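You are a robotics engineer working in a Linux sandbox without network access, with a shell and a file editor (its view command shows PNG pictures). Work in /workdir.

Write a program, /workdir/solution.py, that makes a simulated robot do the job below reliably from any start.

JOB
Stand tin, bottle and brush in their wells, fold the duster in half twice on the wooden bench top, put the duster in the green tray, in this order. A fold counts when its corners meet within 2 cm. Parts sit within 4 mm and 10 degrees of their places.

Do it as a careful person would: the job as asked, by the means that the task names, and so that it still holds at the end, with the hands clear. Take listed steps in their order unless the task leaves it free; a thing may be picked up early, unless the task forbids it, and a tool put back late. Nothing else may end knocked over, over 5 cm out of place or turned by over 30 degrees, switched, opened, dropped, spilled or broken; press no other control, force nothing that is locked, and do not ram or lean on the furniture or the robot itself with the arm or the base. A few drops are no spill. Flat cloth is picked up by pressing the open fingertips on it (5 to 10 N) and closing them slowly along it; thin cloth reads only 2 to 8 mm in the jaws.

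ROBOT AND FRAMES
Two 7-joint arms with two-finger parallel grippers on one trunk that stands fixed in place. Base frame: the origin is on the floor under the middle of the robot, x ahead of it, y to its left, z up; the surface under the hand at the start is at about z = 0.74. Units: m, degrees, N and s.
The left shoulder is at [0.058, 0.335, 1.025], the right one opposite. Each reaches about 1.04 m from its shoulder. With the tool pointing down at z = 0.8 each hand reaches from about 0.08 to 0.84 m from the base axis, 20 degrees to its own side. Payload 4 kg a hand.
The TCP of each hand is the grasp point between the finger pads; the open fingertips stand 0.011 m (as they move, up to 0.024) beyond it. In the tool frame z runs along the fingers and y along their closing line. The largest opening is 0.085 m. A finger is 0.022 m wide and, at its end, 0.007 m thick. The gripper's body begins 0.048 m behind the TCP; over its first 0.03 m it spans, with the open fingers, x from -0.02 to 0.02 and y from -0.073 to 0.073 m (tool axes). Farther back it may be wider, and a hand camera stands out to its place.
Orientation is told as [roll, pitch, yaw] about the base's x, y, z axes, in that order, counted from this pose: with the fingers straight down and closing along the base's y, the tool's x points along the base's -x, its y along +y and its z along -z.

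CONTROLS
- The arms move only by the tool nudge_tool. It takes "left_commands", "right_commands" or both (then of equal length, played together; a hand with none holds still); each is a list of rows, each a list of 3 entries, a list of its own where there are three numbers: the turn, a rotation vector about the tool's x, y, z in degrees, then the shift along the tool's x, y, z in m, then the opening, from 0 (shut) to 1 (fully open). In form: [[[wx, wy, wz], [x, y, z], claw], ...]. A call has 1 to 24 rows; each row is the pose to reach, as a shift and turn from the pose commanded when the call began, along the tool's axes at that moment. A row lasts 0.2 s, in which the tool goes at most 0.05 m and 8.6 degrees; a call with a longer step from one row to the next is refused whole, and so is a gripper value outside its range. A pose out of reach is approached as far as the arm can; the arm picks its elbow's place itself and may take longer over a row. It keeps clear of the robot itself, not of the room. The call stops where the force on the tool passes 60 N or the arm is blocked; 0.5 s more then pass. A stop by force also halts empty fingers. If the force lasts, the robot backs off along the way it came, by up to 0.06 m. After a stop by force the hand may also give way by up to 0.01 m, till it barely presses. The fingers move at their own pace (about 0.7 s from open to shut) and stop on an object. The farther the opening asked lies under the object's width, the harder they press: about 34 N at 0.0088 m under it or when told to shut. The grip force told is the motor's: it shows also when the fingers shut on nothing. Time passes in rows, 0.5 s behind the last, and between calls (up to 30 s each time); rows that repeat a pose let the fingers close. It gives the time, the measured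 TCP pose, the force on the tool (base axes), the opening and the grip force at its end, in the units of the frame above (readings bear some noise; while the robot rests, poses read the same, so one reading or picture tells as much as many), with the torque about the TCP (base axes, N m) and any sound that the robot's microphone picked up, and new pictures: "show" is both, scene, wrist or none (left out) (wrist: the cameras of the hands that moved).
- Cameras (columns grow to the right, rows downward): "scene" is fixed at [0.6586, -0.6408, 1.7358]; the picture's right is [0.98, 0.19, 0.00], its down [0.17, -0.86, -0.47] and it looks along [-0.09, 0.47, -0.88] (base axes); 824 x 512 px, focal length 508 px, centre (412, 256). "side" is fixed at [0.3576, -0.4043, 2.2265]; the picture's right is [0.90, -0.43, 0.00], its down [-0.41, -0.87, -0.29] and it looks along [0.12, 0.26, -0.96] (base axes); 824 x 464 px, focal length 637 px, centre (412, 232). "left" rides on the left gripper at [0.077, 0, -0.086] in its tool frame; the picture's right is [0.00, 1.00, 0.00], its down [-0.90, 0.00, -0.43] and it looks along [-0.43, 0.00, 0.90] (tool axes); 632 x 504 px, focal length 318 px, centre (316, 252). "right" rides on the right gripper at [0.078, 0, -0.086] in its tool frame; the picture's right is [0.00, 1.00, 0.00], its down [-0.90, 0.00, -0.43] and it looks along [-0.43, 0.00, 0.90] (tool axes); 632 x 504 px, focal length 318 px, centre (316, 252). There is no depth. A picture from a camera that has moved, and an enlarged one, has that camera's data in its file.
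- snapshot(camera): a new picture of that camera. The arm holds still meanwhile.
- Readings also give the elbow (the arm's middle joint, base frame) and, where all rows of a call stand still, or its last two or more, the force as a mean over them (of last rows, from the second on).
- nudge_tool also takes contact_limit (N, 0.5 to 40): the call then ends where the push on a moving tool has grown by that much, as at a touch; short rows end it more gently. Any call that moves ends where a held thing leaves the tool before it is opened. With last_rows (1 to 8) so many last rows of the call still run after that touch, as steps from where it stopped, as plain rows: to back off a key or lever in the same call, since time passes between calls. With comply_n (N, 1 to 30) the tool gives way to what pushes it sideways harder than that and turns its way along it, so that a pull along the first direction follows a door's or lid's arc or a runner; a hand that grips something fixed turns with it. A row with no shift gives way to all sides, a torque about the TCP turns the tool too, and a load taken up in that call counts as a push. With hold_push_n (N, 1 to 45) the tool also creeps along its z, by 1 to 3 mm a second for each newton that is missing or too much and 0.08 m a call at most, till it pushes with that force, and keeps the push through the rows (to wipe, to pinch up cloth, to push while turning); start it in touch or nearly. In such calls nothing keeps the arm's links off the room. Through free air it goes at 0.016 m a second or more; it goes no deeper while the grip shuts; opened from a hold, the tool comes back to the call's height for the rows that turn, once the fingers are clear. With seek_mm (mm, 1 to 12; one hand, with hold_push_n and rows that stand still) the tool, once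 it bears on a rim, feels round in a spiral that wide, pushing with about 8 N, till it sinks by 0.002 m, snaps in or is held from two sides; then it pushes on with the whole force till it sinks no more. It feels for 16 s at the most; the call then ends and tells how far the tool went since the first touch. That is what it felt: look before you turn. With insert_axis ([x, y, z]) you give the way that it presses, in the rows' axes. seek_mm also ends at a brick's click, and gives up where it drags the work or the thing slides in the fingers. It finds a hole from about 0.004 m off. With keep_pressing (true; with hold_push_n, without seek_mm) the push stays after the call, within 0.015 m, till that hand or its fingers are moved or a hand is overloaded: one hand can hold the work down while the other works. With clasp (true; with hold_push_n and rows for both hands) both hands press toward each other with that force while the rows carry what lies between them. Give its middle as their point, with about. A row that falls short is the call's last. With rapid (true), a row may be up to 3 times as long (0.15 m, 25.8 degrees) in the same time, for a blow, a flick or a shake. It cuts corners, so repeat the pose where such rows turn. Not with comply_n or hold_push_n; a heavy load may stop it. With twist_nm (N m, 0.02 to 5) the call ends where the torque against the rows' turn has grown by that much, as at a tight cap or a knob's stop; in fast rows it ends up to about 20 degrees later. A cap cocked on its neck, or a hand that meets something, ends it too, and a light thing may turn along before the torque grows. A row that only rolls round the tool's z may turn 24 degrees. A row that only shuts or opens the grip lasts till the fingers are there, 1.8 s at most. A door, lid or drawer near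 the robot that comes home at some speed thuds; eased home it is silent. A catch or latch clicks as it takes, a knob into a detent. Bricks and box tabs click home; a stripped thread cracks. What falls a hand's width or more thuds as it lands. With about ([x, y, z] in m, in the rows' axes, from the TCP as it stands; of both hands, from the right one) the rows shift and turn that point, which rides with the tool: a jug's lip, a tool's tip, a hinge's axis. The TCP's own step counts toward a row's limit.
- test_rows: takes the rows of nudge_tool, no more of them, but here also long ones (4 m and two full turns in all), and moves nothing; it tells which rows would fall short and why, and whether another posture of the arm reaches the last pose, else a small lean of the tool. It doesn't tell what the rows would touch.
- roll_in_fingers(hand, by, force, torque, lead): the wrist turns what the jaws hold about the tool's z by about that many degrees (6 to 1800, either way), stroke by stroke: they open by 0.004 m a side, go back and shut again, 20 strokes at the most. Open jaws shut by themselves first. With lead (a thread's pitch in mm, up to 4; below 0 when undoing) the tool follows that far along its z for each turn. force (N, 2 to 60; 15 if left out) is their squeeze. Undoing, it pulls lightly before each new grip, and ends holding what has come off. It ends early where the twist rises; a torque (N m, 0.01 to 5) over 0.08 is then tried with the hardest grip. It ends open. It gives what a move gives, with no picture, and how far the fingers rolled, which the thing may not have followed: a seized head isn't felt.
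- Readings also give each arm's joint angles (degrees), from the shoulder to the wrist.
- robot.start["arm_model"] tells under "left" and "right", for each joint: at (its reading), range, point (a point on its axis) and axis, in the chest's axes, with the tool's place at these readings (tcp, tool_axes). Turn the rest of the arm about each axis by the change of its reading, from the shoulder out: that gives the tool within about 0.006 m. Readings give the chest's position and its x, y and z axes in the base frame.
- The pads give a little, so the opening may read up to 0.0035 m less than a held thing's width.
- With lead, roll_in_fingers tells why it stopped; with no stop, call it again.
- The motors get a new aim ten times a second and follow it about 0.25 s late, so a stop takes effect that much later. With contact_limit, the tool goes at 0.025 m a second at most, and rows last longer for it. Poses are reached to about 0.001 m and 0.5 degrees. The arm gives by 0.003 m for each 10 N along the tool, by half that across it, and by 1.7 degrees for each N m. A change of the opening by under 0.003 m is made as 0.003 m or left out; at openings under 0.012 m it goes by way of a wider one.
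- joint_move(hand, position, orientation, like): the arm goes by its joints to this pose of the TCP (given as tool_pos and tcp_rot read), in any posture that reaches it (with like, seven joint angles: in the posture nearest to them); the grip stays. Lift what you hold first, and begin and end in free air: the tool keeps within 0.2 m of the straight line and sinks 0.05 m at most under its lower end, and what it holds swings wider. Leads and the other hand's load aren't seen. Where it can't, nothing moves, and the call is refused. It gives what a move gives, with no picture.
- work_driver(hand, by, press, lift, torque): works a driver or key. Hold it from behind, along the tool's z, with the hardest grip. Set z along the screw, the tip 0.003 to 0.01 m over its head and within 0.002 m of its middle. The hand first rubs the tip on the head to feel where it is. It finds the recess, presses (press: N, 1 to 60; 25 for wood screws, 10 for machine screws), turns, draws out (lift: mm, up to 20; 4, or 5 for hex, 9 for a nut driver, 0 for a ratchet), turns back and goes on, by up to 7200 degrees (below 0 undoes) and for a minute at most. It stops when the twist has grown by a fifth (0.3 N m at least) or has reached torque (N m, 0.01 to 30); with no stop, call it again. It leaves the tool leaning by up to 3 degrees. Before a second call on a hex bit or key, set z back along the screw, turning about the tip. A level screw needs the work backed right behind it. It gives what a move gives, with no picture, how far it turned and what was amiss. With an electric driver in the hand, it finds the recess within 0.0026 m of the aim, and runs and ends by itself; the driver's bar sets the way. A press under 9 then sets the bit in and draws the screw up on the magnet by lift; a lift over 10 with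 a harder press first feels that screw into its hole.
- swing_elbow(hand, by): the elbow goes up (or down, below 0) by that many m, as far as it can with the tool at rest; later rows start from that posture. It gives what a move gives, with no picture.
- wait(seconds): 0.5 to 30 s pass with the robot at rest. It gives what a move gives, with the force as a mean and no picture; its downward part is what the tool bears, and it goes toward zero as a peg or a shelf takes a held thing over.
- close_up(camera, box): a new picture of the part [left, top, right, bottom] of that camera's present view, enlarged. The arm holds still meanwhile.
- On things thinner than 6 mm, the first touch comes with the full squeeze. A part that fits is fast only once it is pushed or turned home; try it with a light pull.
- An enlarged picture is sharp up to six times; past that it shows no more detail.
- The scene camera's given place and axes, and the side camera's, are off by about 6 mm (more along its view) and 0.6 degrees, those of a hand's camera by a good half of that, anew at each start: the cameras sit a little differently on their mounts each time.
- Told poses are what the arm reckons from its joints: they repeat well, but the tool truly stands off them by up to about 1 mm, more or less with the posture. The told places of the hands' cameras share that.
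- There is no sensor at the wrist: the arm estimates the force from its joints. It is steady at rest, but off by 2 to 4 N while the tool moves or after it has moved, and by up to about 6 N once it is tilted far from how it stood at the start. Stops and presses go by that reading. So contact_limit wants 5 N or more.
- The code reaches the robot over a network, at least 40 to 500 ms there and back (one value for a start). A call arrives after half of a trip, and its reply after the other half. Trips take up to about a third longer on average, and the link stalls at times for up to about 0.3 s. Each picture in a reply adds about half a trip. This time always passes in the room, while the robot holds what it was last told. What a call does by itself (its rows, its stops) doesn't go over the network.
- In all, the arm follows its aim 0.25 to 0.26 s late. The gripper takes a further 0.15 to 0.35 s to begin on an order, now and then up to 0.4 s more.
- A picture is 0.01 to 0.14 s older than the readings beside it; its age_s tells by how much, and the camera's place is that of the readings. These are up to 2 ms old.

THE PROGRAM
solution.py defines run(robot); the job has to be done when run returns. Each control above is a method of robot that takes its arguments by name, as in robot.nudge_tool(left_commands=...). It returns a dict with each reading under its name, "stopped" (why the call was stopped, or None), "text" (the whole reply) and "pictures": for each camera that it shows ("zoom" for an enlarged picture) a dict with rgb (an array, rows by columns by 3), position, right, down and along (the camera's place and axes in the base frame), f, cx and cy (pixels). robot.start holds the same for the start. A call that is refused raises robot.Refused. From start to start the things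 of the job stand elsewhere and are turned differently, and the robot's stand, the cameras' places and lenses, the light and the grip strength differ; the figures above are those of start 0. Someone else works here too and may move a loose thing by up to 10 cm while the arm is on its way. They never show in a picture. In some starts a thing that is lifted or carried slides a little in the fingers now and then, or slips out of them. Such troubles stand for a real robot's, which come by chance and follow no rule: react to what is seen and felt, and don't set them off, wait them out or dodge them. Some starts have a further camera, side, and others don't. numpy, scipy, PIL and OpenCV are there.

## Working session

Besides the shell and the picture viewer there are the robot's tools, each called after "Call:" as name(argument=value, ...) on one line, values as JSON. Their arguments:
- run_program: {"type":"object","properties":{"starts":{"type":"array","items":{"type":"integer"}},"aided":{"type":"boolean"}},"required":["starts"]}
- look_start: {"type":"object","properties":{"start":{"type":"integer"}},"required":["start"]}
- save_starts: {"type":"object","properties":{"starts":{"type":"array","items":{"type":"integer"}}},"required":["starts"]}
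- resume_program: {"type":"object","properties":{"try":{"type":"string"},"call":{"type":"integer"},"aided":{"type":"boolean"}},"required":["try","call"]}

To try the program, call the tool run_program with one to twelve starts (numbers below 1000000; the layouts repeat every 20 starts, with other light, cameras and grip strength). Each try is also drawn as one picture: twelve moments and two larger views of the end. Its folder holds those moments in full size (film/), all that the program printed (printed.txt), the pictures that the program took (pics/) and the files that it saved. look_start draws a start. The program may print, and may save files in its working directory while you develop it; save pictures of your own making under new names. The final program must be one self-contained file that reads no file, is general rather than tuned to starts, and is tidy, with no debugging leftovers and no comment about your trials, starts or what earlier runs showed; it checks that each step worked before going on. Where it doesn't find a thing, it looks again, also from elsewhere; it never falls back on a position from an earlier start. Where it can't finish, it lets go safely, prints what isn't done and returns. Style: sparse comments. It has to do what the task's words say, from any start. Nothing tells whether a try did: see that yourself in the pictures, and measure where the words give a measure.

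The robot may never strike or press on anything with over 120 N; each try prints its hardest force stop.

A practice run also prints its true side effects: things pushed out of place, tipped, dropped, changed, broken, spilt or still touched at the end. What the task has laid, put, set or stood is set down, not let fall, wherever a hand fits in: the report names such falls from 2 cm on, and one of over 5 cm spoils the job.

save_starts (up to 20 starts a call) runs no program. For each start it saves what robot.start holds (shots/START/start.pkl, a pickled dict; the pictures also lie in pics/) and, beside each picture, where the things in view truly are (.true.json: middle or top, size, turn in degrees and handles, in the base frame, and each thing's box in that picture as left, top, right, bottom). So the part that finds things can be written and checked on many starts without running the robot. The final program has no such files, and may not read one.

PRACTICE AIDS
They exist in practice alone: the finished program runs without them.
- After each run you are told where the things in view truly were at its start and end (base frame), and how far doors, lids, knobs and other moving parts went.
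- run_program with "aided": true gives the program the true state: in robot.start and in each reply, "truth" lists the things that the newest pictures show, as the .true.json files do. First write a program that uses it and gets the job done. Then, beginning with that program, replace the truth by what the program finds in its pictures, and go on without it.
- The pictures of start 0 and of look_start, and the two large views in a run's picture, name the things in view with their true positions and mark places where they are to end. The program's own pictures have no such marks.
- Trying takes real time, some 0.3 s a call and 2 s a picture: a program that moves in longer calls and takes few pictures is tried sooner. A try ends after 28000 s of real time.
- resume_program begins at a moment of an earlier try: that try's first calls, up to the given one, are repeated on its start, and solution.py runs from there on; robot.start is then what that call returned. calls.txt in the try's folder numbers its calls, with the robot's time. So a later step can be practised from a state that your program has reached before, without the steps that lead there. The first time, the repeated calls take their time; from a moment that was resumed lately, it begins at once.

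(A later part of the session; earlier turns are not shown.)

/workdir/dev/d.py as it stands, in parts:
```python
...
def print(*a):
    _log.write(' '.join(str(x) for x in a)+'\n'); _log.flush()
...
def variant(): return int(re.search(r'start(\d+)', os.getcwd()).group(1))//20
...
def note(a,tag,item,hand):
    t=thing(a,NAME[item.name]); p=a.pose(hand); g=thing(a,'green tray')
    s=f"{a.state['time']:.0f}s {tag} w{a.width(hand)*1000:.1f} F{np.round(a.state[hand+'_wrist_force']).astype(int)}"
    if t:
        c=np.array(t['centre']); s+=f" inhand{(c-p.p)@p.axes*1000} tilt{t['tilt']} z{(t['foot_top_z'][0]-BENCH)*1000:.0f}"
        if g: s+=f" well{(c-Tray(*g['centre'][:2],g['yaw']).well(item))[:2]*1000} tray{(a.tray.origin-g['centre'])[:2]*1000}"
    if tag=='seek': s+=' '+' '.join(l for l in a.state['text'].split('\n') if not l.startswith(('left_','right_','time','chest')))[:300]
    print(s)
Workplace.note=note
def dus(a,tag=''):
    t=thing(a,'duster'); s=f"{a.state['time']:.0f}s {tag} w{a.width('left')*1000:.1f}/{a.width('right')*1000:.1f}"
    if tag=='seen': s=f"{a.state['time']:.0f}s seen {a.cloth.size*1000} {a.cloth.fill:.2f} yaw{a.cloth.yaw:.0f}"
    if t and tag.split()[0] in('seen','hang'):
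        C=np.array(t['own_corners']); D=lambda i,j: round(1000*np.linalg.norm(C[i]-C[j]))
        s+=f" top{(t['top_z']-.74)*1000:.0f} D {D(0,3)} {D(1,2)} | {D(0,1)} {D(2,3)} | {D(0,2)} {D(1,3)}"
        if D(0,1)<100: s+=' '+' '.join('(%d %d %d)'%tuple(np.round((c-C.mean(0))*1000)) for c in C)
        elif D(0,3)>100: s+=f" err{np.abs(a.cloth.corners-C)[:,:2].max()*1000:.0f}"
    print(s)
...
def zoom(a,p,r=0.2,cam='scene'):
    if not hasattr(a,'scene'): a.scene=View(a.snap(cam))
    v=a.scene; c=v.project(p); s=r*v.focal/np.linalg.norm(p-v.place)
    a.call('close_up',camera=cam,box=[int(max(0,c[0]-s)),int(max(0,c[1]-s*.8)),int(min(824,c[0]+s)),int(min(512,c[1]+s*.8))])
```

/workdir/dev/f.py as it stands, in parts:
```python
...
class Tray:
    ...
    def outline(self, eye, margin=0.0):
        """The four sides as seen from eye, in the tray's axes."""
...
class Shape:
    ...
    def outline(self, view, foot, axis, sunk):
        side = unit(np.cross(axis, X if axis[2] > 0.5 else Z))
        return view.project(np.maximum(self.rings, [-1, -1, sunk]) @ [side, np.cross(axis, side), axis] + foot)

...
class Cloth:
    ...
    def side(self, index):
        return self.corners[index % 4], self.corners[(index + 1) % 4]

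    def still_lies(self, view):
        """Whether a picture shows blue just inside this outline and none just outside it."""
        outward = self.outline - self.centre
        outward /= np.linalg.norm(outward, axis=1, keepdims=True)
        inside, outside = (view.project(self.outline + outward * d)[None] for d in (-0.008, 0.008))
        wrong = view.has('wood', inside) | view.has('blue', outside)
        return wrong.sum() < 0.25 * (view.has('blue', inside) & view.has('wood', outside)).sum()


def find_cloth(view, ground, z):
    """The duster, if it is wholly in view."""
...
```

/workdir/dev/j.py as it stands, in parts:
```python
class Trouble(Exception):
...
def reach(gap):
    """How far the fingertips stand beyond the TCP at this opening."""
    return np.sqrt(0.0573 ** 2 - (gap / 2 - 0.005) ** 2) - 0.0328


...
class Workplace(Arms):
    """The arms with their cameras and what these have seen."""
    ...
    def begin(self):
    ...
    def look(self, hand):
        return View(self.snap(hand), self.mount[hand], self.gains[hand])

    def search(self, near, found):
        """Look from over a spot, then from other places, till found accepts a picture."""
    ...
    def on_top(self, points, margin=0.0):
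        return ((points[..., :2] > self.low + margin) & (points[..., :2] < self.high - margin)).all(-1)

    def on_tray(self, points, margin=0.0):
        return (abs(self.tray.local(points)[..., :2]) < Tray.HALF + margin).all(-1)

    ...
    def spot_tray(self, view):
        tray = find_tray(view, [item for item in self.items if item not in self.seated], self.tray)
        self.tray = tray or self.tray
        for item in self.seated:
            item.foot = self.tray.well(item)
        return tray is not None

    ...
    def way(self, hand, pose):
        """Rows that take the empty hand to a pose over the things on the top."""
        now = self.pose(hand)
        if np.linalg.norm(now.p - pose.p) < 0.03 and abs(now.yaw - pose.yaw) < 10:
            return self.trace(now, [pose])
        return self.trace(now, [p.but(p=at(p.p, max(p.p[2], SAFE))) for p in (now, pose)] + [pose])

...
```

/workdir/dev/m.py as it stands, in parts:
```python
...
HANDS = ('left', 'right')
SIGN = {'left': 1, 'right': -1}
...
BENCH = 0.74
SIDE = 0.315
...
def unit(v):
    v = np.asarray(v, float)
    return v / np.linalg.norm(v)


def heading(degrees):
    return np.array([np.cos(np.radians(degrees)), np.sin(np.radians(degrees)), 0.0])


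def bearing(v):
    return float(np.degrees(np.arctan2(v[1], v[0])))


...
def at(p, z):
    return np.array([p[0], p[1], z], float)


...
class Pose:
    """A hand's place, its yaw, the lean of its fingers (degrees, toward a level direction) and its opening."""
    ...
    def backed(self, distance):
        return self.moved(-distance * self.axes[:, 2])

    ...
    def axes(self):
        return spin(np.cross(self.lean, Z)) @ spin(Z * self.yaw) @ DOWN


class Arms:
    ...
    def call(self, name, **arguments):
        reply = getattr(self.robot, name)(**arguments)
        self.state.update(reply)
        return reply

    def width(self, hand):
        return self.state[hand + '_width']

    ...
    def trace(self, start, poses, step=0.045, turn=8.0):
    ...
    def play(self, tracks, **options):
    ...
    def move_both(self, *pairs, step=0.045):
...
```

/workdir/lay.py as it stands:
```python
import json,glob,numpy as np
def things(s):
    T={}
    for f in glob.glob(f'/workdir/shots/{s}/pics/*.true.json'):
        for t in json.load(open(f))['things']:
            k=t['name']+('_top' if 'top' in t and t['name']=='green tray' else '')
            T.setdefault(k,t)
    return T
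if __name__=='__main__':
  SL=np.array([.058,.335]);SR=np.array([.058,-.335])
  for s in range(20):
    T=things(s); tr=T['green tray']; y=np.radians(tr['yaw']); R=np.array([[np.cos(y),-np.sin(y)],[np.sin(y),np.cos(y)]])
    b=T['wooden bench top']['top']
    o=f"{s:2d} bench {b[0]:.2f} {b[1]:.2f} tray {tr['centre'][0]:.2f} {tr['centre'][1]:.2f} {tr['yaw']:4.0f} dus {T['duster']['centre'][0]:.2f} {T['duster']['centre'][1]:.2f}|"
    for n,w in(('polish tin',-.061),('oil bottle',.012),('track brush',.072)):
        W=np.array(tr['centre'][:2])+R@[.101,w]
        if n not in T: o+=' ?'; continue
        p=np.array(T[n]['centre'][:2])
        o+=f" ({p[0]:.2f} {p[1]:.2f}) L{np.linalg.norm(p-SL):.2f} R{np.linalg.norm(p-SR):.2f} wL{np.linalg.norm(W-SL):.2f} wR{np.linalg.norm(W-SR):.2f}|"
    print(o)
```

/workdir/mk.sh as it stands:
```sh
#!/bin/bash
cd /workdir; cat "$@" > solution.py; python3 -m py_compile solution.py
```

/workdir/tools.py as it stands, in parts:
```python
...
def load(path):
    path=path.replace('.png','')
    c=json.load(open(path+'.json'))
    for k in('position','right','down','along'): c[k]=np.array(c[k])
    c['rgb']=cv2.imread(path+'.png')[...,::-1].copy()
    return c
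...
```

```bash
cd /workdir; python3 lay.py | sed -E 's/ L[0-9.]+ R[0-9.]+ wL[0-9.]+ wR[0-9.]+//g'; python3 -c "
from lay import things
print(things(0)['duster'])"; cat mkres.py dev/r3.py
```

```text
 0 bench 0.61 -0.07 tray 0.65 -0.28    2 dus 0.59 0.01| (0.59 0.27)| (0.76 0.12)| (0.73 0.19)|
 1 bench 0.46 -0.03 tray 0.47 -0.29  -12 dus 0.44 0.06| (0.59 0.32)| (0.46 0.26)| (0.66 0.09)|
 2 bench 0.46 -0.07 tray 0.46 -0.29  175 dus 0.44 0.01| (0.62 0.13)| (0.59 0.28)| (0.45 0.23)|
 3 bench 0.56 -0.03 tray 0.58 -0.29  -12 dus 0.51 0.08| (0.65 0.28)| (0.73 0.18)| (0.56 0.29)|
 4 bench 0.56 -0.03 tray 0.57 -0.29  -13 dus 0.54 0.06| (0.64 0.30)| (0.75 0.12)| (0.40 0.24)|
 5 bench 0.46 0.07 tray 0.56 -0.17  -87 dus 0.45 0.21| (0.54 0.39)| (0.66 0.43)| (0.65 0.35)|
 6 bench 0.56 -0.03 tray 0.60 -0.27   81 dus 0.54 0.06| (0.72 0.24)| (0.44 0.27)| (0.61 0.29)|
 7 bench 0.51 0.07 tray 0.50 -0.21   28 dus 0.49 0.16| (0.67 0.39)| (0.51 0.34)| (0.59 0.39)|
 8 bench 0.46 0.03 tray 0.44 -0.25   33 dus 0.44 0.11| (0.62 0.30)| (0.29 0.29)| (0.43 0.29)|
 9 bench 0.51 -0.12 tray 0.50 -0.37   17 dus 0.49 -0.04| (0.58 0.28)| (0.58 0.15)| (0.67 0.17)|
10 bench 0.51 0.03 tray 0.51 -0.24 -115 dus 0.49 0.11| (0.60 0.31)| (0.41 0.28)| (0.54 0.38)|
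11 bench 0.56 0.03 tray 0.59 -0.26  -25 dus 0.54 0.11| (0.74 0.30)| (0.50 0.34)| (0.66 0.37)|
12 bench 0.56 -0.03 tray 0.58 -0.26  -11 dus 0.55 0.07| (0.67 0.29)| (0.44 0.34)| (0.63 0.36)|
13 bench 0.56 -0.03 tray 0.57 -0.30   78 dus 0.53 0.09| (0.67 0.29)| (0.55 0.25)| (0.61 0.33)|
14 bench 0.46 -0.07 tray 0.50 -0.32    3 dus 0.42 0.02| (0.57 0.22)| (0.46 0.24)| (0.64 0.12)|
15 bench 0.46 0.03 tray 0.42 -0.21   16 dus 0.42 0.10| (0.65 0.25)| (0.38 0.35)| (0.47 0.29)|
16 bench 0.56 -0.12 tray 0.56 -0.40   -7 dus 0.52 -0.06| (0.48 0.17)| (0.74 -0.04)| (0.69 0.16)|
17 bench 0.56 -0.03 tray 0.53 -0.28  -21 dus 0.54 0.06| (0.54 0.28)| (0.74 0.24)| (0.64 0.27)|
18 bench 0.56 -0.07 tray 0.59 -0.33  150 dus 0.54 0.01| (0.76 0.19)| (0.54 0.25)| (0.73 0.03)|
19 bench 0.56 -0.03 tray 0.52 -0.29    8 dus 0.52 0.05| (0.74 0.27)| (0.59 0.30)| (0.75 0.18)|
{'name': 'duster', 'centre': [0.59, 0.01, 0.742], 'corners': [[0.415, 0.15, 0.741], [0.448, -0.161, 0.741], [0.765, -0.126, 0.742], [0.729, 0.17, 0.741]], 'top_z': 0.763, 'own_corners': [[0.415, 0.15, 0.741], [0.448, -0.161, 0.741], [0.765, -0.126, 0.742], [0.729, 0.17, 0.741]], 'lies_open': 0.98, 'box': [338, 146, 515, 301]}
import pickle,glob,sys,numpy as np
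out={}
for run in sys.argv[1:]:
    L=[pickle.load(open(f,'rb')) for f in sorted(glob.glob(f'runs/{run}/look*.pkl'))]
    c=lambda x: np.round(x,5).tolist()
    out[int(run.split('start')[1])]=dict(mount={l['hand']:c(l['mount']) for l in L},gains={l['hand']:c(l['gains']) for l in L},low=c(L[-1]['low']),high=c(L[-1]['high']),tray=c(L[-1]['tray']))
open('dev/res.py','w').write(f'''
RES={out!r}
def resumed(robot):
    a=Folding(robot); r=RES[int(re.search(r'start(\\d+)', os.getcwd()).group(1))]
    a.mount={{h:np.array(v) for h,v in r['mount'].items()}}; a.gains={{h:np.array(v) for h,v in r['gains'].items()}}
    a.low,a.high,a.tray=np.array(r['low']),np.array(r['high']),Tray(*r['tray'])
    for it in a.items: it.foot=a.tray.well(it); a.seated.append(it)
    return a
def runno(): return int(re.search(r'(\\d+)_start', os.getcwd()).group(1))
''')
def run(robot):
    a=resumed(robot); k=runno()-21
    try:
        inset,gap,pitch=[(0.014,0.08,45),(0.014,0.04,45),(0.025,0.05,25),(0.014,0.05,0)][k%4]; print(inset,gap,pitch)
        cloth=a.survey_cloth(np.array([0.48,0.09,BENCH])); hand='right'
        crease=np.mean(cloth.side(2),0); far=np.cross(unit(cloth.corners[3]-cloth.corners[2]),Z)
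        spot=at(crease-far*inset,BENCH+reach(gap)+0.008)
        seed=Pose(spot,easy_yaw(hand,spot,bearing(far)+180),gap=gap)
        a.go(hand,seed.moved(Z*0.05)); a.move(hand,seed); a.pinch({hand:seed},10)
        p=a.pose(hand)
        a.move(hand,p.but(p=at(p.p-X*0.03,BENCH+0.1),lean=X*pitch*0.5),p.but(p=at(p.p-X*0.08,BENCH+0.26),lean=X*pitch),step=0.02)
        end=np.array([0.47,0.0,BENCH]); u=heading(45)
        last=tip_pose(end+Y*0.008+Z*0.01,u,40,0,-225)
        def pose(d,h,t):
            q=Pose(end+Y*d+Z*h,-180-45*t,X*pitch*(1-t)+u*40*t,0); return q.backed(reach(0))
        a.move(hand,pose(0.33,0.24,0),step=0.025); a.dus('hang'); zoom(a,end+Y*0.33+Z*0.13); a.look(hand)
        a.move(hand,pose(0.30,0.195,0.1),pose(0.2,0.14,0.4),step=0.018); zoom(a,end+Y*0.25+Z*0.05)
        a.move(hand,pose(0.045,0.02,1),pose(0.028,0.01,1),last,step=0.018); a.dus('laid'); zoom(a,end+Y*0.1)
        o=[tip_pose(end+Y*0.008+Z*0.01,u,40,g,-225) for g in (0.008,0.016,0.024,0.03,0.03)]
        a.play({hand:o}); a.move(hand,o[-1].backed(0.04),step=0.012)
        a.go(hand,a.lookout(hand,end+Y*0.11,0.22)); a.survey_cloth(None,BENCH+0.005) if not (c:=find_cloth(a.look(hand),a.on_top,BENCH+0.005)) else (setattr(a,'cloth',c),a.dus('seen'))
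    except Exception: print(traceback.format_exc())
```

```bash
cd /workdir; cp dev/c.py dev/c_corner.py; cat > dev/c.py <<'E'


class Span:
    """Both hands on one line of the duster.

    p is the middle between their fingertips and turn the line's bearing from the right hand to the left one. Each
    hand leans toward the other by its splay, and across the line by tilt; a tilted hand keeps its lower finger on it.
    """

    def __init__(self, p, turn, half, yaws, splay=(0, 0), tilt=0, gap=0.0):
        self.p, self.turn, self.half, self.yaws = np.array(p, float), turn, half, yaws
        self.splay, self.tilt, self.gap = splay, tilt, gap

    def but(self, **changes):
        return Span(**{**vars(self), **changes})

    def moved(self, shift):
        return self.but(p=self.p + shift)

    def __getitem__(self, hand):
        index, ahead, outward = HANDS.index(hand), heading(self.turn - 90), heading(self.turn) * SIGN[hand]
        pose = Pose(self.p + outward * self.half, self.turn + self.yaws[index],
                    ahead * self.tilt - outward * self.splay[index], self.gap)
        closing = pose.axes[:, 1] * np.sign(pose.axes[:, 1] @ ahead)
        return pose.backed(reach(self.gap)).moved(closing * self.gap / 2 * np.clip(self.tilt / 20, -1, 1))


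class Folding(Stowing):
    """Folding the duster twice and putting it in the tray."""

    def survey_cloth(self, near, z=BENCH + 0.002):
        def found(view):
            self.spot_tray(view)
            self.cloth = find_cloth(view, lambda p: self.on_top(p, -0.005), z)
            return self.cloth is not None

        if not self.search(near, found):
            raise Trouble('the duster is nowhere to be seen')
        self.dus('seen')
        return self.cloth

    def gather(self, span):
        """Bring the empty hands together over the top."""
        for hand in sorted(HANDS, key=self.is_parked):
            self.play({hand: self.way(hand, span[hand])})

    def pinch(self, poses, push):
        """Press the open fingertips on the cloth and close them along it."""
        self.play({h: [poses[h].backed(-0.0017 * i) for i in (1, 2, 3)] for h in HANDS}, hold_push_n=push)
        down = {hand: self.pose(hand) for hand in HANDS}
        self.dus('down')
        self.play({h: [p.but(gap=p.gap * max(0, 1 - i / 8)) for i in range(1, 11)] for h, p in down.items()},
                  hold_push_n=push)
        self.play({hand: [self.pose(hand).moved(Z * 0.002)] * 3 for hand in HANDS})
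        self.dus('pinch')
        return all(self.width(hand) > 0.001 for hand in HANDS)

    def release(self, gap, away=0.0):
        poses = {hand: self.pose(hand).but(gap=gap) for hand in HANDS}
        self.play({h: [p, p] + self.trace(p, [p.moved(Z * 0.05 + away)], 0.03) for h, p in poses.items()})

    def strip_centre(self, cloth):
        """Where the once folded duster is to lie: clear of the tray, of the bench's edges and in easy reach."""
        x = np.clip(0.48, self.low[0] + 0.15, self.high[0] - 0.24)
        swept = np.stack(np.meshgrid(np.linspace(-0.13, 0.09, 8), np.linspace(-0.16, 0.16, 9), 0), -1).reshape(-1, 3)
        spots = [np.array([x, y, BENCH]) for y in np.arange(self.low[1] + 0.18, self.high[1] - 0.18, 0.01)]
        return max(spots, key=lambda p: -abs(p[1] - 0.03) - 0.5 * abs(p[1] - cloth.centre[1])
                   - self.on_tray(p + swept, 0.03).sum())

    def lay(self, span, ahead, track):
        """Lower the hanging duster and draw it flat; span is where its fold ends, ahead the way it is drawn."""
        poses = [span.but(tilt=span.tilt * share).moved(Z * height - ahead * back) for back, height, share in track]
        lost = self.move_both(poses[0], step=0.025)
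        self.dus('hang')
        lost = lost or self.move_both(*poses[1:], span, step=0.02)
        self.dus('laid %s' % lost)
        return not lost

    def fold_once(self, cloth):
        """Pinch the middles of two opposite edges, lift the duster by that line and lay it down doubled."""
        left, right = np.mean(cloth.side(3), 0), np.mean(cloth.side(1), 0)
        turn = bearing(left - right)
        centre = at((left + right) / 2 - heading(turn - 90) * self.P['shift'], BENCH + 0.0075)
        span = Span(centre, turn + self.P['skew'], np.linalg.norm(left - right) / 2 - 0.02, (0, -180), gap=0.04)
        self.gather(span.moved(Z * 0.12))
        if not all(cloth.still_lies(self.look(hand)) for hand in HANDS):
            return False
        self.move_both(span)
        if not self.pinch(span, 7):
            self.release(0.042)
            return False
        span = span.but(half=SIDE / 2 - 0.02, gap=0)
        self.move_both(span.but(p=at(centre, BENCH + 0.172)), step=0.025)
        end = self.strip_centre(cloth) + X * (SIDE / 4 - 0.008) + Z * 0.006
        self.lay(span.but(p=end, turn=90), X, ((0.21, 0.166, 0), (0.17, 0.121, 0), (0.042, 0.01, 0), (0.03, 0, 0)))
        self.release(0.042, X * 0.02)
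        return True

    def fold_again(self, cloth):
        P = self.P
        spine, loose = np.mean(cloth.side(2), 0), np.mean(cloth.side(0), 0)
        far = np.cross(unit(cloth.corners[3] - cloth.corners[2]), Z)
        middle = (spine + loose) / 2
        near_end, far_end = (cloth.edge(middle, far * side) for side in (-1, 1))
        ends = near_end + far * P['in0'], far_end - far * P['in1']
        span = Span(at(np.mean(ends, 0), BENCH + 0.012), bearing(-far) % 360, np.linalg.norm(ends[0] - ends[1]) / 2,
                    (0, -360), P['splay'], gap=P['gap'])
        self.gather(span.moved(Z * 0.1))
        if not all([cloth.still_lies(self.look(hand)) for hand in HANDS]):
            print('moved?')
        self.move_both(span)
        self.wrist('left')
        if not self.pinch(span, P['push']):
            self.release(0.042)
            return False
        self.wrist('left'); self.wrist('right')
        span = span.but(gap=0, half=span.half + P['stretch'])
        high = span.but(p=at(span.p, BENCH + 0.172))
        self.move_both(high, step=0.025)
        self.dus('up'); zoom(self, high.p - Z * 0.08, 0.17)
        end = span.but(p=at(cloth.centre - X * 0.06, BENCH + 0.011), turn=90, splay=P['splay2'], tilt=P['tilt'])
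        self.lay(end, -X, ((0.21, 0.161, 0), (0.17, 0.116, 0.3), (0.042, 0.01, 1), (0.03, 0, 1)))
        self.move_both(*[end.but(gap=gap) for gap in (0.008, 0.016, 0.024, 0.03, 0.03)])
        self.move_both({h: end.but(gap=0.03)[h].backed(0.04) for h in HANDS}, step=0.012)
        self.end = end
        return True

    def duster(self):
        cloth = self.survey_cloth(self.cloth.centre if self.cloth else None)
        self.fold_once(cloth)
        cloth = self.survey_cloth(self.strip_centre(cloth))
        self.fold_again(cloth)
        cloth = self.survey_cloth(self.end.p + X * 0.07, BENCH + 0.005)
        zoom(self, cloth.centre, 0.14)
E
python3 - <<'E'
import re
s=open('/workdir/dev/f.py').read()
s=s.replace('''    def still_lies(self, view):''','''    def edge(self, start, way):
        """Where a line from start meets the outline."""
        offsets = self.outline - start
        close = (abs(offsets @ np.cross(way, Z)) < 0.025) & (offsets @ way > 0)
        return start + way * np.median(offsets[close] @ way)

    def still_lies(self, view):''')
open('/workdir/dev/f.py','w').write(s)
s=open('/workdir/dev/d.py').read()
a=s.index("    if t and tag.split()[0] in"); b=s.index("    print(s)\nWorkplace.dus")
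s=s[:a]+'''    if tag=='down': s+=' z'+' '.join('%.1f'%((a.pose(h).backed(-reach(a.width(h))).p[2]-BENCH)*1000) for h in HANDS)
    if t and tag.split()[0] in('seen','hang','up'):
        C=np.array(t['own_corners']); D=lambda i,j: round(1000*np.linalg.norm(C[i]-C[j])); V=lambda i,j:'(%d %d %d)'%tuple(np.round((C[i]-C[j])*1000))
        s+=f" top{(t['top_z']-.74)*1000:.0f}"
        if D(0,1)<100: s+=f" MAX {max(D(i,j) for i in range(4) for j in range(4))} 0-3{V(0,3)} 1-2{V(1,2)} 3-2{V(3,2)}"
        elif D(0,3)<100: s+=f" 0-3{V(0,3)} 1-2{V(1,2)}"
    if tag=='hang' and not t: return
'''+s[b:]
s+='''
def wrist(a,h): a.call('close_up',camera=h,box=[176,180,456,404])
Workplace.wrist=wrist
'''
open('/workdir/dev/d.py','w').write(s)
E
cat > dev/r5.py <<'E'
def run(robot):
    a=Folding(robot); k=variant()%6
    a.P=dict(shift=0.0075,skew=0,in0=0.013,in1=0.012,splay=(25,0),gap=0.05,push=8,stretch=0.0,splay2=(20,10),tilt=40)
    a.P.update([{},dict(gap=0.07),dict(shift=0.01,in0=0.014),dict(shift=0.005,in0=0.011),dict(tilt=0,splay=(20,8)),dict(shift=0.0,in0=0.009,gap=0.06)][k]); print(a.P)
    try:
        a.begin()
        a.duster()
    except Exception: print(traceback.format_exc())
E
./mk.sh dev/m.py dev/v.py dev/f.py dev/j.py dev/c.py dev/d.py dev/r5.py; python3 -c "
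import pickle
s=pickle.load(open('shots/0/start.pkl','rb'))
print([j['range'] for j in s['arm_model']['left']['joints']] if 'joints' in s['arm_model']['left'] else s['arm_model']['left'])"
```

```text
{'at': [-19.43, 24.51, -48.48, 80.63, 18.21, 82.81, 151.18], 'range': [[-175.0, 175.0], [-126.0, 126.0], [-175.0, 175.0], [2.0, 145.0], [-175.0, 175.0], [-117.0, 117.0], [-175.0, 175.0]], 'point': [[0.06, 0.33, -0.1284], [0.0582, 0.3351, 0.0], [0.1384, 0.3701, 0.1914], [0.218, 0.3937, 0.3848], [0.3968, 0.289, 0.3612], [0.4889, 0.2384, 0.3481], [0.4891, 0.238, 0.1807]], 'axis': [[0.0, 0.0, -1.0], [-0.3327, 0.943, 0.0], [0.3912, 0.138, 0.9099], [0.422, 0.8517, -0.3106], [0.8706, -0.4763, -0.1231], [0.4799, 0.8773, -0.0005], [0.0016, -0.0014, -1.0]], 'slides': [False, False, False, False, False, False, False], 'tcp': [0.4893, 0.2378, 0.0386], 'tool_axes': [[-1.0, -0.0024, -0.0016], [-0.0024, 1.0, -0.0014], [0.0016, -0.0014, -1.0]]}
```

Call:
run_program(starts=[12,32,52,72,92,112], aided=true)

```text
start 12: the program ran to its end; ended at 100 s after 44 calls; force stops 0; side effects: none; picture: runs/026_start12/film.png
truly, at the start (base frame, m): green tray middle [0.578, -0.259, 0.752], turned -11.0 degrees; polish tin middle [0.668, 0.288, 0.758], turned -98.0 degrees; oil bottle middle [0.441, 0.335, 0.789], turned 40.0 degrees; track brush middle [0.632, 0.363, 0.783], turned 88.0 degrees; duster middle [0.549, 0.067, 0.742], its own corners [[0.375, 0.207, 0.741], [0.407, -0.104, 0.741], [0.724, -0.07, 0.742], [0.689, 0.227, 0.741]], 98% lying open; wooden bench top top [0.562, -0.025, 0.74], turned 90.0 degrees; green tray top [0.539, -0.251, 0.744], turned -11.0 degrees; guide block middle [0.545, 0.455, 0.751], turned -90.0 degrees; guide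 block middle [0.615, 0.455, 0.751], turned -90.0 degrees; sash stile middle [0.615, 0.53, 0.8], turned -180.0 degrees; sash roller middle [0.52, 0.54, 0.758], turned -90.0 degrees; sash stile middle [0.615, 0.615, 0.8], turned -180.0 degrees; dust seal middle [0.44, 0.625, 0.752], turned -90.0 degrees; sash roller middle [0.52, 0.625, 0.758], turned -90.0 degrees
truly, at the end (base frame, m): green tray middle [0.578, -0.259, 0.752], turned -11.0 degrees; polish tin middle [0.668, 0.288, 0.758], turned -98.0 degrees; oil bottle middle [0.441, 0.335, 0.789], turned 40.0 degrees; track brush middle [0.632, 0.363, 0.783], turned 88.0 degrees; duster middle [0.522, 0.065, 0.748], its own corners [[0.625, 0.107, 0.741], [0.559, 0.146, 0.741], [0.591, 0.15, 0.741], [0.609, 0.132, 0.742]], 28% lying open; wooden bench top top [0.562, -0.025, 0.74], turned 90.0 degrees; green tray top [0.539, -0.251, 0.744], turned -11.0 degrees; roller carton middle [0.425, -0.51, 0.75], turned 0.0 degrees; brown card box right front ear middle [0.402, -0.681, 0.741], turned to -0.0 degrees (shut 90.0, open 0.0); brown card box inner wall middle [0.515, -0.621, 0.741], turned to -0.0 degrees (shut 90.0, open 0.0); brown card box wall top middle [0.515, -0.65, 0.741], turned to -0.0 degrees (shut 90.0, open 0.0); brown card box front wall middle [0.515, -0.68, 0.741], turned to -0.0 degrees (shut 90.0, open 0.0); rivet carton middle [0.56, -0.51, 0.748], turned 0.0 degrees; brown card box right side middle [0.402, -0.798, 0.741], turned to 0.0 degrees (shut 90.0, open 0.0); brown card box middle [0.515, -0.798, 0.741], turned 180.0 degrees; brown card box left front ear middle [0.628, -0.681, 0.741], turned to -0.0 degrees (shut 90.0, open 0.0)
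truly, parts that move: brown card box right front ear turns from 90 (shut) to 0 (open) degrees: -0 at the start, -0 to -0 on the way, -0 at the end; brown card box inner wall turns from 90 (shut) to 0 (open) degrees: -0 at the start, -0 to -0 on the way, -0 at the end; brown card box wall top turns from 90 (shut) to 0 (open) degrees: -0 at the start, -0 to -0 on the way, -0 at the end; brown card box front wall turns from 90 (shut) to 0 (open) degrees: -0 at the start, -0 to -0 on the way, -0 at the end; brown card box right side turns from 90 (shut) to 0 (open) degrees: 0 at the start, 0 to 0 on the way, 0 at the end; brown card box left front ear turns from 90 (shut) to 0 (open) degrees: -0 at the start, -0 to -0 on the way, -0 at the end

start 32: the program ran to its end; ended at 104 s after 46 calls; force stops 0; side effects: none; picture: runs/026_start32/film.png
truly, at the start (base frame, m): green tray middle [0.578, -0.258, 0.752], turned -11.0 degrees; polish tin middle [0.668, 0.288, 0.758], turned -98.0 degrees; oil bottle middle [0.441, 0.335, 0.789], turned 40.0 degrees; track brush middle [0.632, 0.363, 0.783], turned 88.0 degrees; duster middle [0.549, 0.067, 0.742], its own corners [[0.375, 0.207, 0.741], [0.407, -0.104, 0.741], [0.724, -0.069, 0.742], [0.689, 0.227, 0.741]], 98% lying open; wooden bench top top [0.562, -0.025, 0.74], turned 90.0 degrees; green tray top [0.539, -0.251, 0.744], turned -11.0 degrees; guide block middle [0.545, 0.455, 0.751], turned -90.0 degrees; guide block middle [0.615, 0.455, 0.751], turned -90.0 degrees; sash stile middle [0.615, 0.53, 0.8], turned -180.0 degrees; rivet carton middle [0.56, -0.51, 0.748], turned 0.0 degrees; roller carton middle [0.425, -0.51, 0.75], turned 0.0 degrees; sash roller middle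 [0.52, 0.54, 0.758], turned -90.0 degrees
truly, at the end (base frame, m): green tray middle [0.578, -0.258, 0.752], turned -11.0 degrees; polish tin middle [0.668, 0.288, 0.758], turned -98.0 degrees; oil bottle middle [0.441, 0.335, 0.789], turned 40.0 degrees; track brush middle [0.632, 0.363, 0.783], turned 88.0 degrees; duster middle [0.499, 0.054, 0.749], its own corners [[0.587, 0.096, 0.755], [0.561, 0.119, 0.743], [0.56, 0.13, 0.741], [0.586, 0.124, 0.744]], 27% lying open; wooden bench top top [0.562, -0.025, 0.74], turned 90.0 degrees; green tray top [0.539, -0.251, 0.744], turned -11.0 degrees; roller carton middle [0.425, -0.51, 0.75], turned 0.0 degrees; brown card box right front ear middle [0.402, -0.681, 0.741], turned to -0.0 degrees (shut 90.0, open 0.0); brown card box inner wall middle [0.515, -0.621, 0.741], turned to -0.0 degrees (shut 90.0, open 0.0); brown card box wall top middle [0.515, -0.65, 0.741], turned to -0.0 degrees (shut 90.0, open 0.0); brown card box front wall middle [0.515, -0.68, 0.741], turned to -0.0 degrees (shut 90.0, open 0.0); rivet carton middle [0.56, -0.51, 0.748], turned 0.0 degrees; brown card box right side middle [0.402, -0.798, 0.741], turned to 0.0 degrees (shut 90.0, open 0.0); brown card box middle [0.515, -0.798, 0.741], turned -180.0 degrees; brown card box left front ear middle [0.628, -0.681, 0.741], turned to -0.0 degrees (shut 90.0, open 0.0)
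truly, parts that move: brown card box right front ear turns from 90 (shut) to 0 (open) degrees: -0 at the start, -0 to -0 on the way, -0 at the end; brown card box inner wall turns from 90 (shut) to 0 (open) degrees: -0 at the start, -0 to -0 on the way, -0 at the end; brown card box wall top turns from 90 (shut) to 0 (open) degrees: -0 at the start, -0 to -0 on the way, -0 at the end; brown card box front wall turns from 90 (shut) to 0 (open) degrees: -0 at the start, -0 to -0 on the way, -0 at the end; brown card box right side turns from 90 (shut) to 0 (open) degrees: 0 at the start, 0 to 0 on the way, 0 at the end; brown card box left front ear turns from 90 (shut) to 0 (open) degrees: -0 at the start, -0 to -0 on the way, -0 at the end

start 52: the program ran to its end; ended at 108 s after 44 calls; force stops 0; side effects: none; picture: runs/026_start52/film.png
truly, at the start (base frame, m): green tray middle [0.578, -0.258, 0.752], turned -11.0 degrees; polish tin middle [0.668, 0.288, 0.758], turned -98.0 degrees; oil bottle middle [0.441, 0.335, 0.789], turned 40.0 degrees; track brush middle [0.632, 0.363, 0.783], turned 88.0 degrees; duster middle [0.549, 0.067, 0.742], its own corners [[0.375, 0.207, 0.741], [0.407, -0.104, 0.741], [0.724, -0.069, 0.742], [0.689, 0.227, 0.741]], 98% lying open; wooden bench top top [0.562, -0.025, 0.74], turned 90.0 degrees; green tray top [0.539, -0.251, 0.744], turned -11.0 degrees; guide block middle [0.545, 0.455, 0.751], turned -90.0 degrees; guide block middle [0.615, 0.455, 0.751], turned -90.0 degrees; sash stile middle [0.615, 0.53, 0.8], turned -180.0 degrees; sash roller middle [0.52, 0.54, 0.758], turned -90.0 degrees; sash stile middle [0.615, 0.615, 0.8], turned -180.0 degrees
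truly, at the end (base frame, m): green tray middle [0.578, -0.258, 0.752], turned -11.0 degrees; polish tin middle [0.668, 0.288, 0.758], turned -98.0 degrees; oil bottle middle [0.441, 0.335, 0.789], turned 40.0 degrees; track brush middle [0.632, 0.363, 0.783], turned 88.0 degrees; duster middle [0.544, 0.035, 0.755], its own corners [[0.597, 0.072, 0.742], [0.608, 0.028, 0.742], [0.598, 0.004, 0.741], [0.588, 0.083, 0.742]], 20% lying open; wooden bench top top [0.562, -0.025, 0.74], turned 90.0 degrees; green tray top [0.539, -0.251, 0.744], turned -11.0 degrees; roller carton middle [0.425, -0.51, 0.75], turned 0.0 degrees; brown card box right front ear middle [0.402, -0.681, 0.741], turned to -0.0 degrees (shut 90.0, open 0.0); brown card box inner wall middle [0.515, -0.621, 0.741], turned to -0.0 degrees (shut 90.0, open 0.0); brown card box wall top middle [0.515, -0.65, 0.741], turned to -0.0 degrees (shut 90.0, open 0.0); brown card box front wall middle [0.515, -0.68, 0.741], turned to -0.0 degrees (shut 90.0, open 0.0); rivet carton middle [0.56, -0.51, 0.748], turned 0.0 degrees; brown card box right side middle [0.402, -0.798, 0.741], turned to 0.0 degrees (shut 90.0, open 0.0); brown card box middle [0.515, -0.798, 0.741], turned -180.0 degrees
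truly, parts that move: brown card box right front ear turns from 90 (shut) to 0 (open) degrees: -0 at the start, -0 to -0 on the way, -0 at the end; brown card box inner wall turns from 90 (shut) to 0 (open) degrees: -0 at the start, -0 to -0 on the way, -0 at the end; brown card box wall top turns from 90 (shut) to 0 (open) degrees: -0 at the start, -0 to -0 on the way, -0 at the end; brown card box front wall turns from 90 (shut) to 0 (open) degrees: -0 at the start, -0 to -0 on the way, -0 at the end; brown card box right side turns from 90 (shut) to 0 (open) degrees: 0 at the start, 0 to 0 on the way, 0 at the end; brown card box left front ear turns from 90 (shut) to 0 (open) degrees: -0 at the start, -0 to -0 on the way, -0 at the end

start 72: the program ran to its end; ended at 91 s after 44 calls; force stops 0; side effects: none; picture: runs/026_start72/film.png
truly, at the start (base frame, m): green tray middle [0.578, -0.259, 0.752], turned -11.0 degrees; polish tin middle [0.668, 0.288, 0.758], turned -98.0 degrees; oil bottle middle [0.441, 0.335, 0.789], turned 40.0 degrees; track brush middle [0.632, 0.363, 0.783], turned 88.0 degrees; duster middle [0.549, 0.067, 0.742], its own corners [[0.375, 0.207, 0.741], [0.407, -0.104, 0.741], [0.724, -0.07, 0.742], [0.689, 0.227, 0.741]], 98% lying open; wooden bench top top [0.562, -0.025, 0.74], turned 90.0 degrees; green tray top [0.539, -0.251, 0.744], turned -11.0 degrees; guide block middle [0.545, 0.455, 0.751], turned -90.0 degrees; guide block middle [0.615, 0.455, 0.751], turned -90.0 degrees; sash stile middle [0.615, 0.53, 0.8], turned -180.0 degrees; sash roller middle [0.52, 0.54, 0.758], turned -90.0 degrees
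truly, at the end (base frame, m): green tray middle [0.578, -0.259, 0.752], turned -11.0 degrees; polish tin middle [0.668, 0.288, 0.758], turned -98.0 degrees; oil bottle middle [0.441, 0.335, 0.789], turned 40.0 degrees; track brush middle [0.632, 0.363, 0.783], turned 88.0 degrees; duster middle [0.51, 0.056, 0.745], its own corners [[0.611, 0.102, 0.744], [0.565, 0.133, 0.741], [0.593, 0.126, 0.741], [0.596, 0.127, 0.743]], 27% lying open; wooden bench top top [0.562, -0.025, 0.74], turned 90.0 degrees; green tray top [0.539, -0.251, 0.744], turned -11.0 degrees; roller carton middle [0.425, -0.51, 0.75], turned 0.0 degrees; brown card box right front ear middle [0.402, -0.681, 0.741], turned to -0.0 degrees (shut 90.0, open 0.0); brown card box inner wall middle [0.515, -0.621, 0.741], turned to -0.0 degrees (shut 90.0, open 0.0); brown card box wall top middle [0.515, -0.65, 0.741], turned to -0.0 degrees (shut 90.0, open 0.0); rivet carton middle [0.56, -0.51, 0.748], turned 0.0 degrees; brown card box front wall middle [0.515, -0.68, 0.741], turned to -0.0 degrees (shut 90.0, open 0.0); brown card box right side middle [0.402, -0.798, 0.741], turned to 0.0 degrees (shut 90.0, open 0.0); brown card box middle [0.515, -0.798, 0.741], turned 180.0 degrees; brown card box left front ear middle [0.628, -0.681, 0.741], turned to -0.0 degrees (shut 90.0, open 0.0)
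truly, parts that move: brown card box right front ear turns from 90 (shut) to 0 (open) degrees: -0 at the start, -0 to -0 on the way, -0 at the end; brown card box inner wall turns from 90 (shut) to 0 (open) degrees: -0 at the start, -0 to -0 on the way, -0 at the end; brown card box wall top turns from 90 (shut) to 0 (open) degrees: -0 at the start, -0 to -0 on the way, -0 at the end; brown card box front wall turns from 90 (shut) to 0 (open) degrees: -0 at the start, -0 to -0 on the way, -0 at the end; brown card box right side turns from 90 (shut) to 0 (open) degrees: 0 at the start, 0 to 0 on the way, 0 at the end; brown card box left front ear turns from 90 (shut) to 0 (open) degrees: -0 at the start, -0 to -0 on the way, -0 at the end

start 92: the program ran to its end; ended at 95 s after 40 calls; force stops 0; side effects: none; picture: runs/026_start92/film.png
truly, at the start (base frame, m): green tray middle [0.578, -0.258, 0.752], turned -11.0 degrees; polish tin middle [0.668, 0.288, 0.758], turned -98.0 degrees; oil bottle middle [0.441, 0.335, 0.789], turned 40.0 degrees; track brush middle [0.632, 0.363, 0.783], turned 88.0 degrees; duster middle [0.549, 0.067, 0.742], its own corners [[0.375, 0.207, 0.741], [0.407, -0.104, 0.741], [0.724, -0.069, 0.742], [0.689, 0.227, 0.741]], 98% lying open; wooden bench top top [0.562, -0.025, 0.74], turned 90.0 degrees; green tray top [0.539, -0.251, 0.744], turned -11.0 degrees; guide block middle [0.545, 0.455, 0.751], turned -90.0 degrees; guide block middle [0.615, 0.455, 0.751], turned -90.0 degrees; rivet carton middle [0.56, -0.51, 0.748], turned 0.0 degrees; roller carton middle [0.425, -0.51, 0.75], turned 0.0 degrees; sash stile middle [0.615, 0.53, 0.8], turned -180.0 degrees; sash roller middle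 [0.52, 0.54, 0.758], turned -90.0 degrees
truly, at the end (base frame, m): green tray middle [0.578, -0.258, 0.752], turned -11.0 degrees; polish tin middle [0.668, 0.288, 0.758], turned -98.0 degrees; oil bottle middle [0.441, 0.335, 0.789], turned 40.0 degrees; track brush middle [0.632, 0.363, 0.783], turned 88.0 degrees; duster middle [0.452, 0.148, 0.756], its own corners [[0.449, 0.308, 0.741], [0.441, 0.128, 0.741], [0.462, -0.032, 0.742], [0.449, 0.163, 0.741]], 39% lying open; wooden bench top top [0.562, -0.025, 0.74], turned 90.0 degrees; green tray top [0.539, -0.251, 0.744], turned -11.0 degrees; dust seal middle [0.44, 0.625, 0.752], turned -90.0 degrees; sash roller middle [0.52, 0.54, 0.758], turned -90.0 degrees; sash roller middle [0.52, 0.625, 0.758], turned -90.0 degrees; guide block middle [0.545, 0.455, 0.751], turned -90.0 degrees; sash stile middle [0.615, 0.53, 0.8], turned -180.0 degrees; sash stile middle [0.615, 0.615, 0.8], turned -180.0 degrees; roller rail middle [0.405, 0.825, 0.762], turned -90.0 degrees; guide block middle [0.615, 0.455, 0.751], turned -90.0 degrees
truly, parts that move: brown card box right front ear turns from 90 (shut) to 0 (open) degrees: -0 at the start, -0 to -0 on the way, -0 at the end; brown card box inner wall turns from 90 (shut) to 0 (open) degrees: -0 at the start, -0 to -0 on the way, -0 at the end; brown card box wall top turns from 90 (shut) to 0 (open) degrees: -0 at the start, -0 to -0 on the way, -0 at the end; brown card box front wall turns from 90 (shut) to 0 (open) degrees: -0 at the start, -0 to -0 on the way, -0 at the end; brown card box right side turns from 90 (shut) to 0 (open) degrees: 0 at the start, 0 to 0 on the way, 0 at the end; brown card box left front ear turns from 90 (shut) to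 0 (open) degrees: -0 at the start, -0 to -0 on the way, -0 at the end

start 112: the program ran to its end; ended at 120 s after 44 calls; force stops 0; side effects: none; picture: runs/026_start112/film.png
truly, at the start (base frame, m): green tray middle [0.578, -0.259, 0.752], turned -11.0 degrees; polish tin middle [0.668, 0.288, 0.758], turned -98.0 degrees; oil bottle middle [0.441, 0.335, 0.789], turned 40.0 degrees; track brush middle [0.632, 0.363, 0.783], turned 88.0 degrees; duster middle [0.549, 0.067, 0.742], its own corners [[0.375, 0.207, 0.741], [0.407, -0.104, 0.741], [0.724, -0.07, 0.742], [0.689, 0.227, 0.741]], 98% lying open; wooden bench top top [0.562, -0.025, 0.74], turned 90.0 degrees; green tray top [0.539, -0.251, 0.744], turned -11.0 degrees; guide block middle [0.545, 0.455, 0.751], turned -90.0 degrees; guide block middle [0.615, 0.455, 0.751], turned -90.0 degrees; sash stile middle [0.615, 0.53, 0.8], turned -180.0 degrees; sash roller middle [0.52, 0.54, 0.758], turned -90.0 degrees; sash stile middle [0.615, 0.615, 0.8], turned -180.0 degrees
truly, at the end (base frame, m): green tray middle [0.578, -0.259, 0.752], turned -11.0 degrees; polish tin middle [0.668, 0.288, 0.758], turned -98.0 degrees; oil bottle middle [0.441, 0.335, 0.789], turned 40.0 degrees; track brush middle [0.632, 0.363, 0.783], turned 88.0 degrees; duster middle [0.512, 0.054, 0.746], its own corners [[0.603, 0.116, 0.741], [0.586, 0.124, 0.741], [0.619, 0.069, 0.741], [0.609, 0.097, 0.741]], 28% lying open; wooden bench top top [0.562, -0.025, 0.74], turned 90.0 degrees; green tray top [0.539, -0.251, 0.744], turned -11.0 degrees; roller carton middle [0.425, -0.51, 0.75], turned 0.0 degrees; brown card box right front ear middle [0.402, -0.681, 0.741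], turned to -0.0 degrees (shut 90.0, open 0.0); brown card box inner wall middle [0.515, -0.621, 0.741], turned to -0.0 degrees (shut 90.0, open 0.0); brown card box wall top middle [0.515, -0.65, 0.741], turned to -0.0 degrees (shut 90.0, open 0.0); rivet carton middle [0.56, -0.51, 0.748], turned 0.0 degrees; brown card box front wall middle [0.515, -0.68, 0.741], turned to -0.0 degrees (shut 90.0, open 0.0); brown card box right side middle [0.402, -0.798, 0.741], turned to 0.0 degrees (shut 90.0, open 0.0); brown card box middle [0.515, -0.798, 0.741], turned 180.0 degrees; brown card box left front ear middle [0.628, -0.681, 0.741], turned to -0.0 degrees (shut 90.0, open 0.0)
truly, parts that move: brown card box right front ear turns from 90 (shut) to 0 (open) degrees: -0 at the start, -0 to -0 on the way, -0 at the end; brown card box inner wall turns from 90 (shut) to 0 (open) degrees: -0 at the start, -0 to -0 on the way, -0 at the end; brown card box wall top turns from 90 (shut) to 0 (open) degrees: -0 at the start, -0 to -0 on the way, -0 at the end; brown card box front wall turns from 90 (shut) to 0 (open) degrees: -0 at the start, -0 to -0 on the way, -0 at the end; brown card box right side turns from 90 (shut) to 0 (open) degrees: 0 at the start, 0 to 0 on the way, 0 at the end; brown card box left front ear turns from 90 (shut) to 0 (open) degrees: -0 at the start, -0 to -0 on the way, -0 at the end
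```

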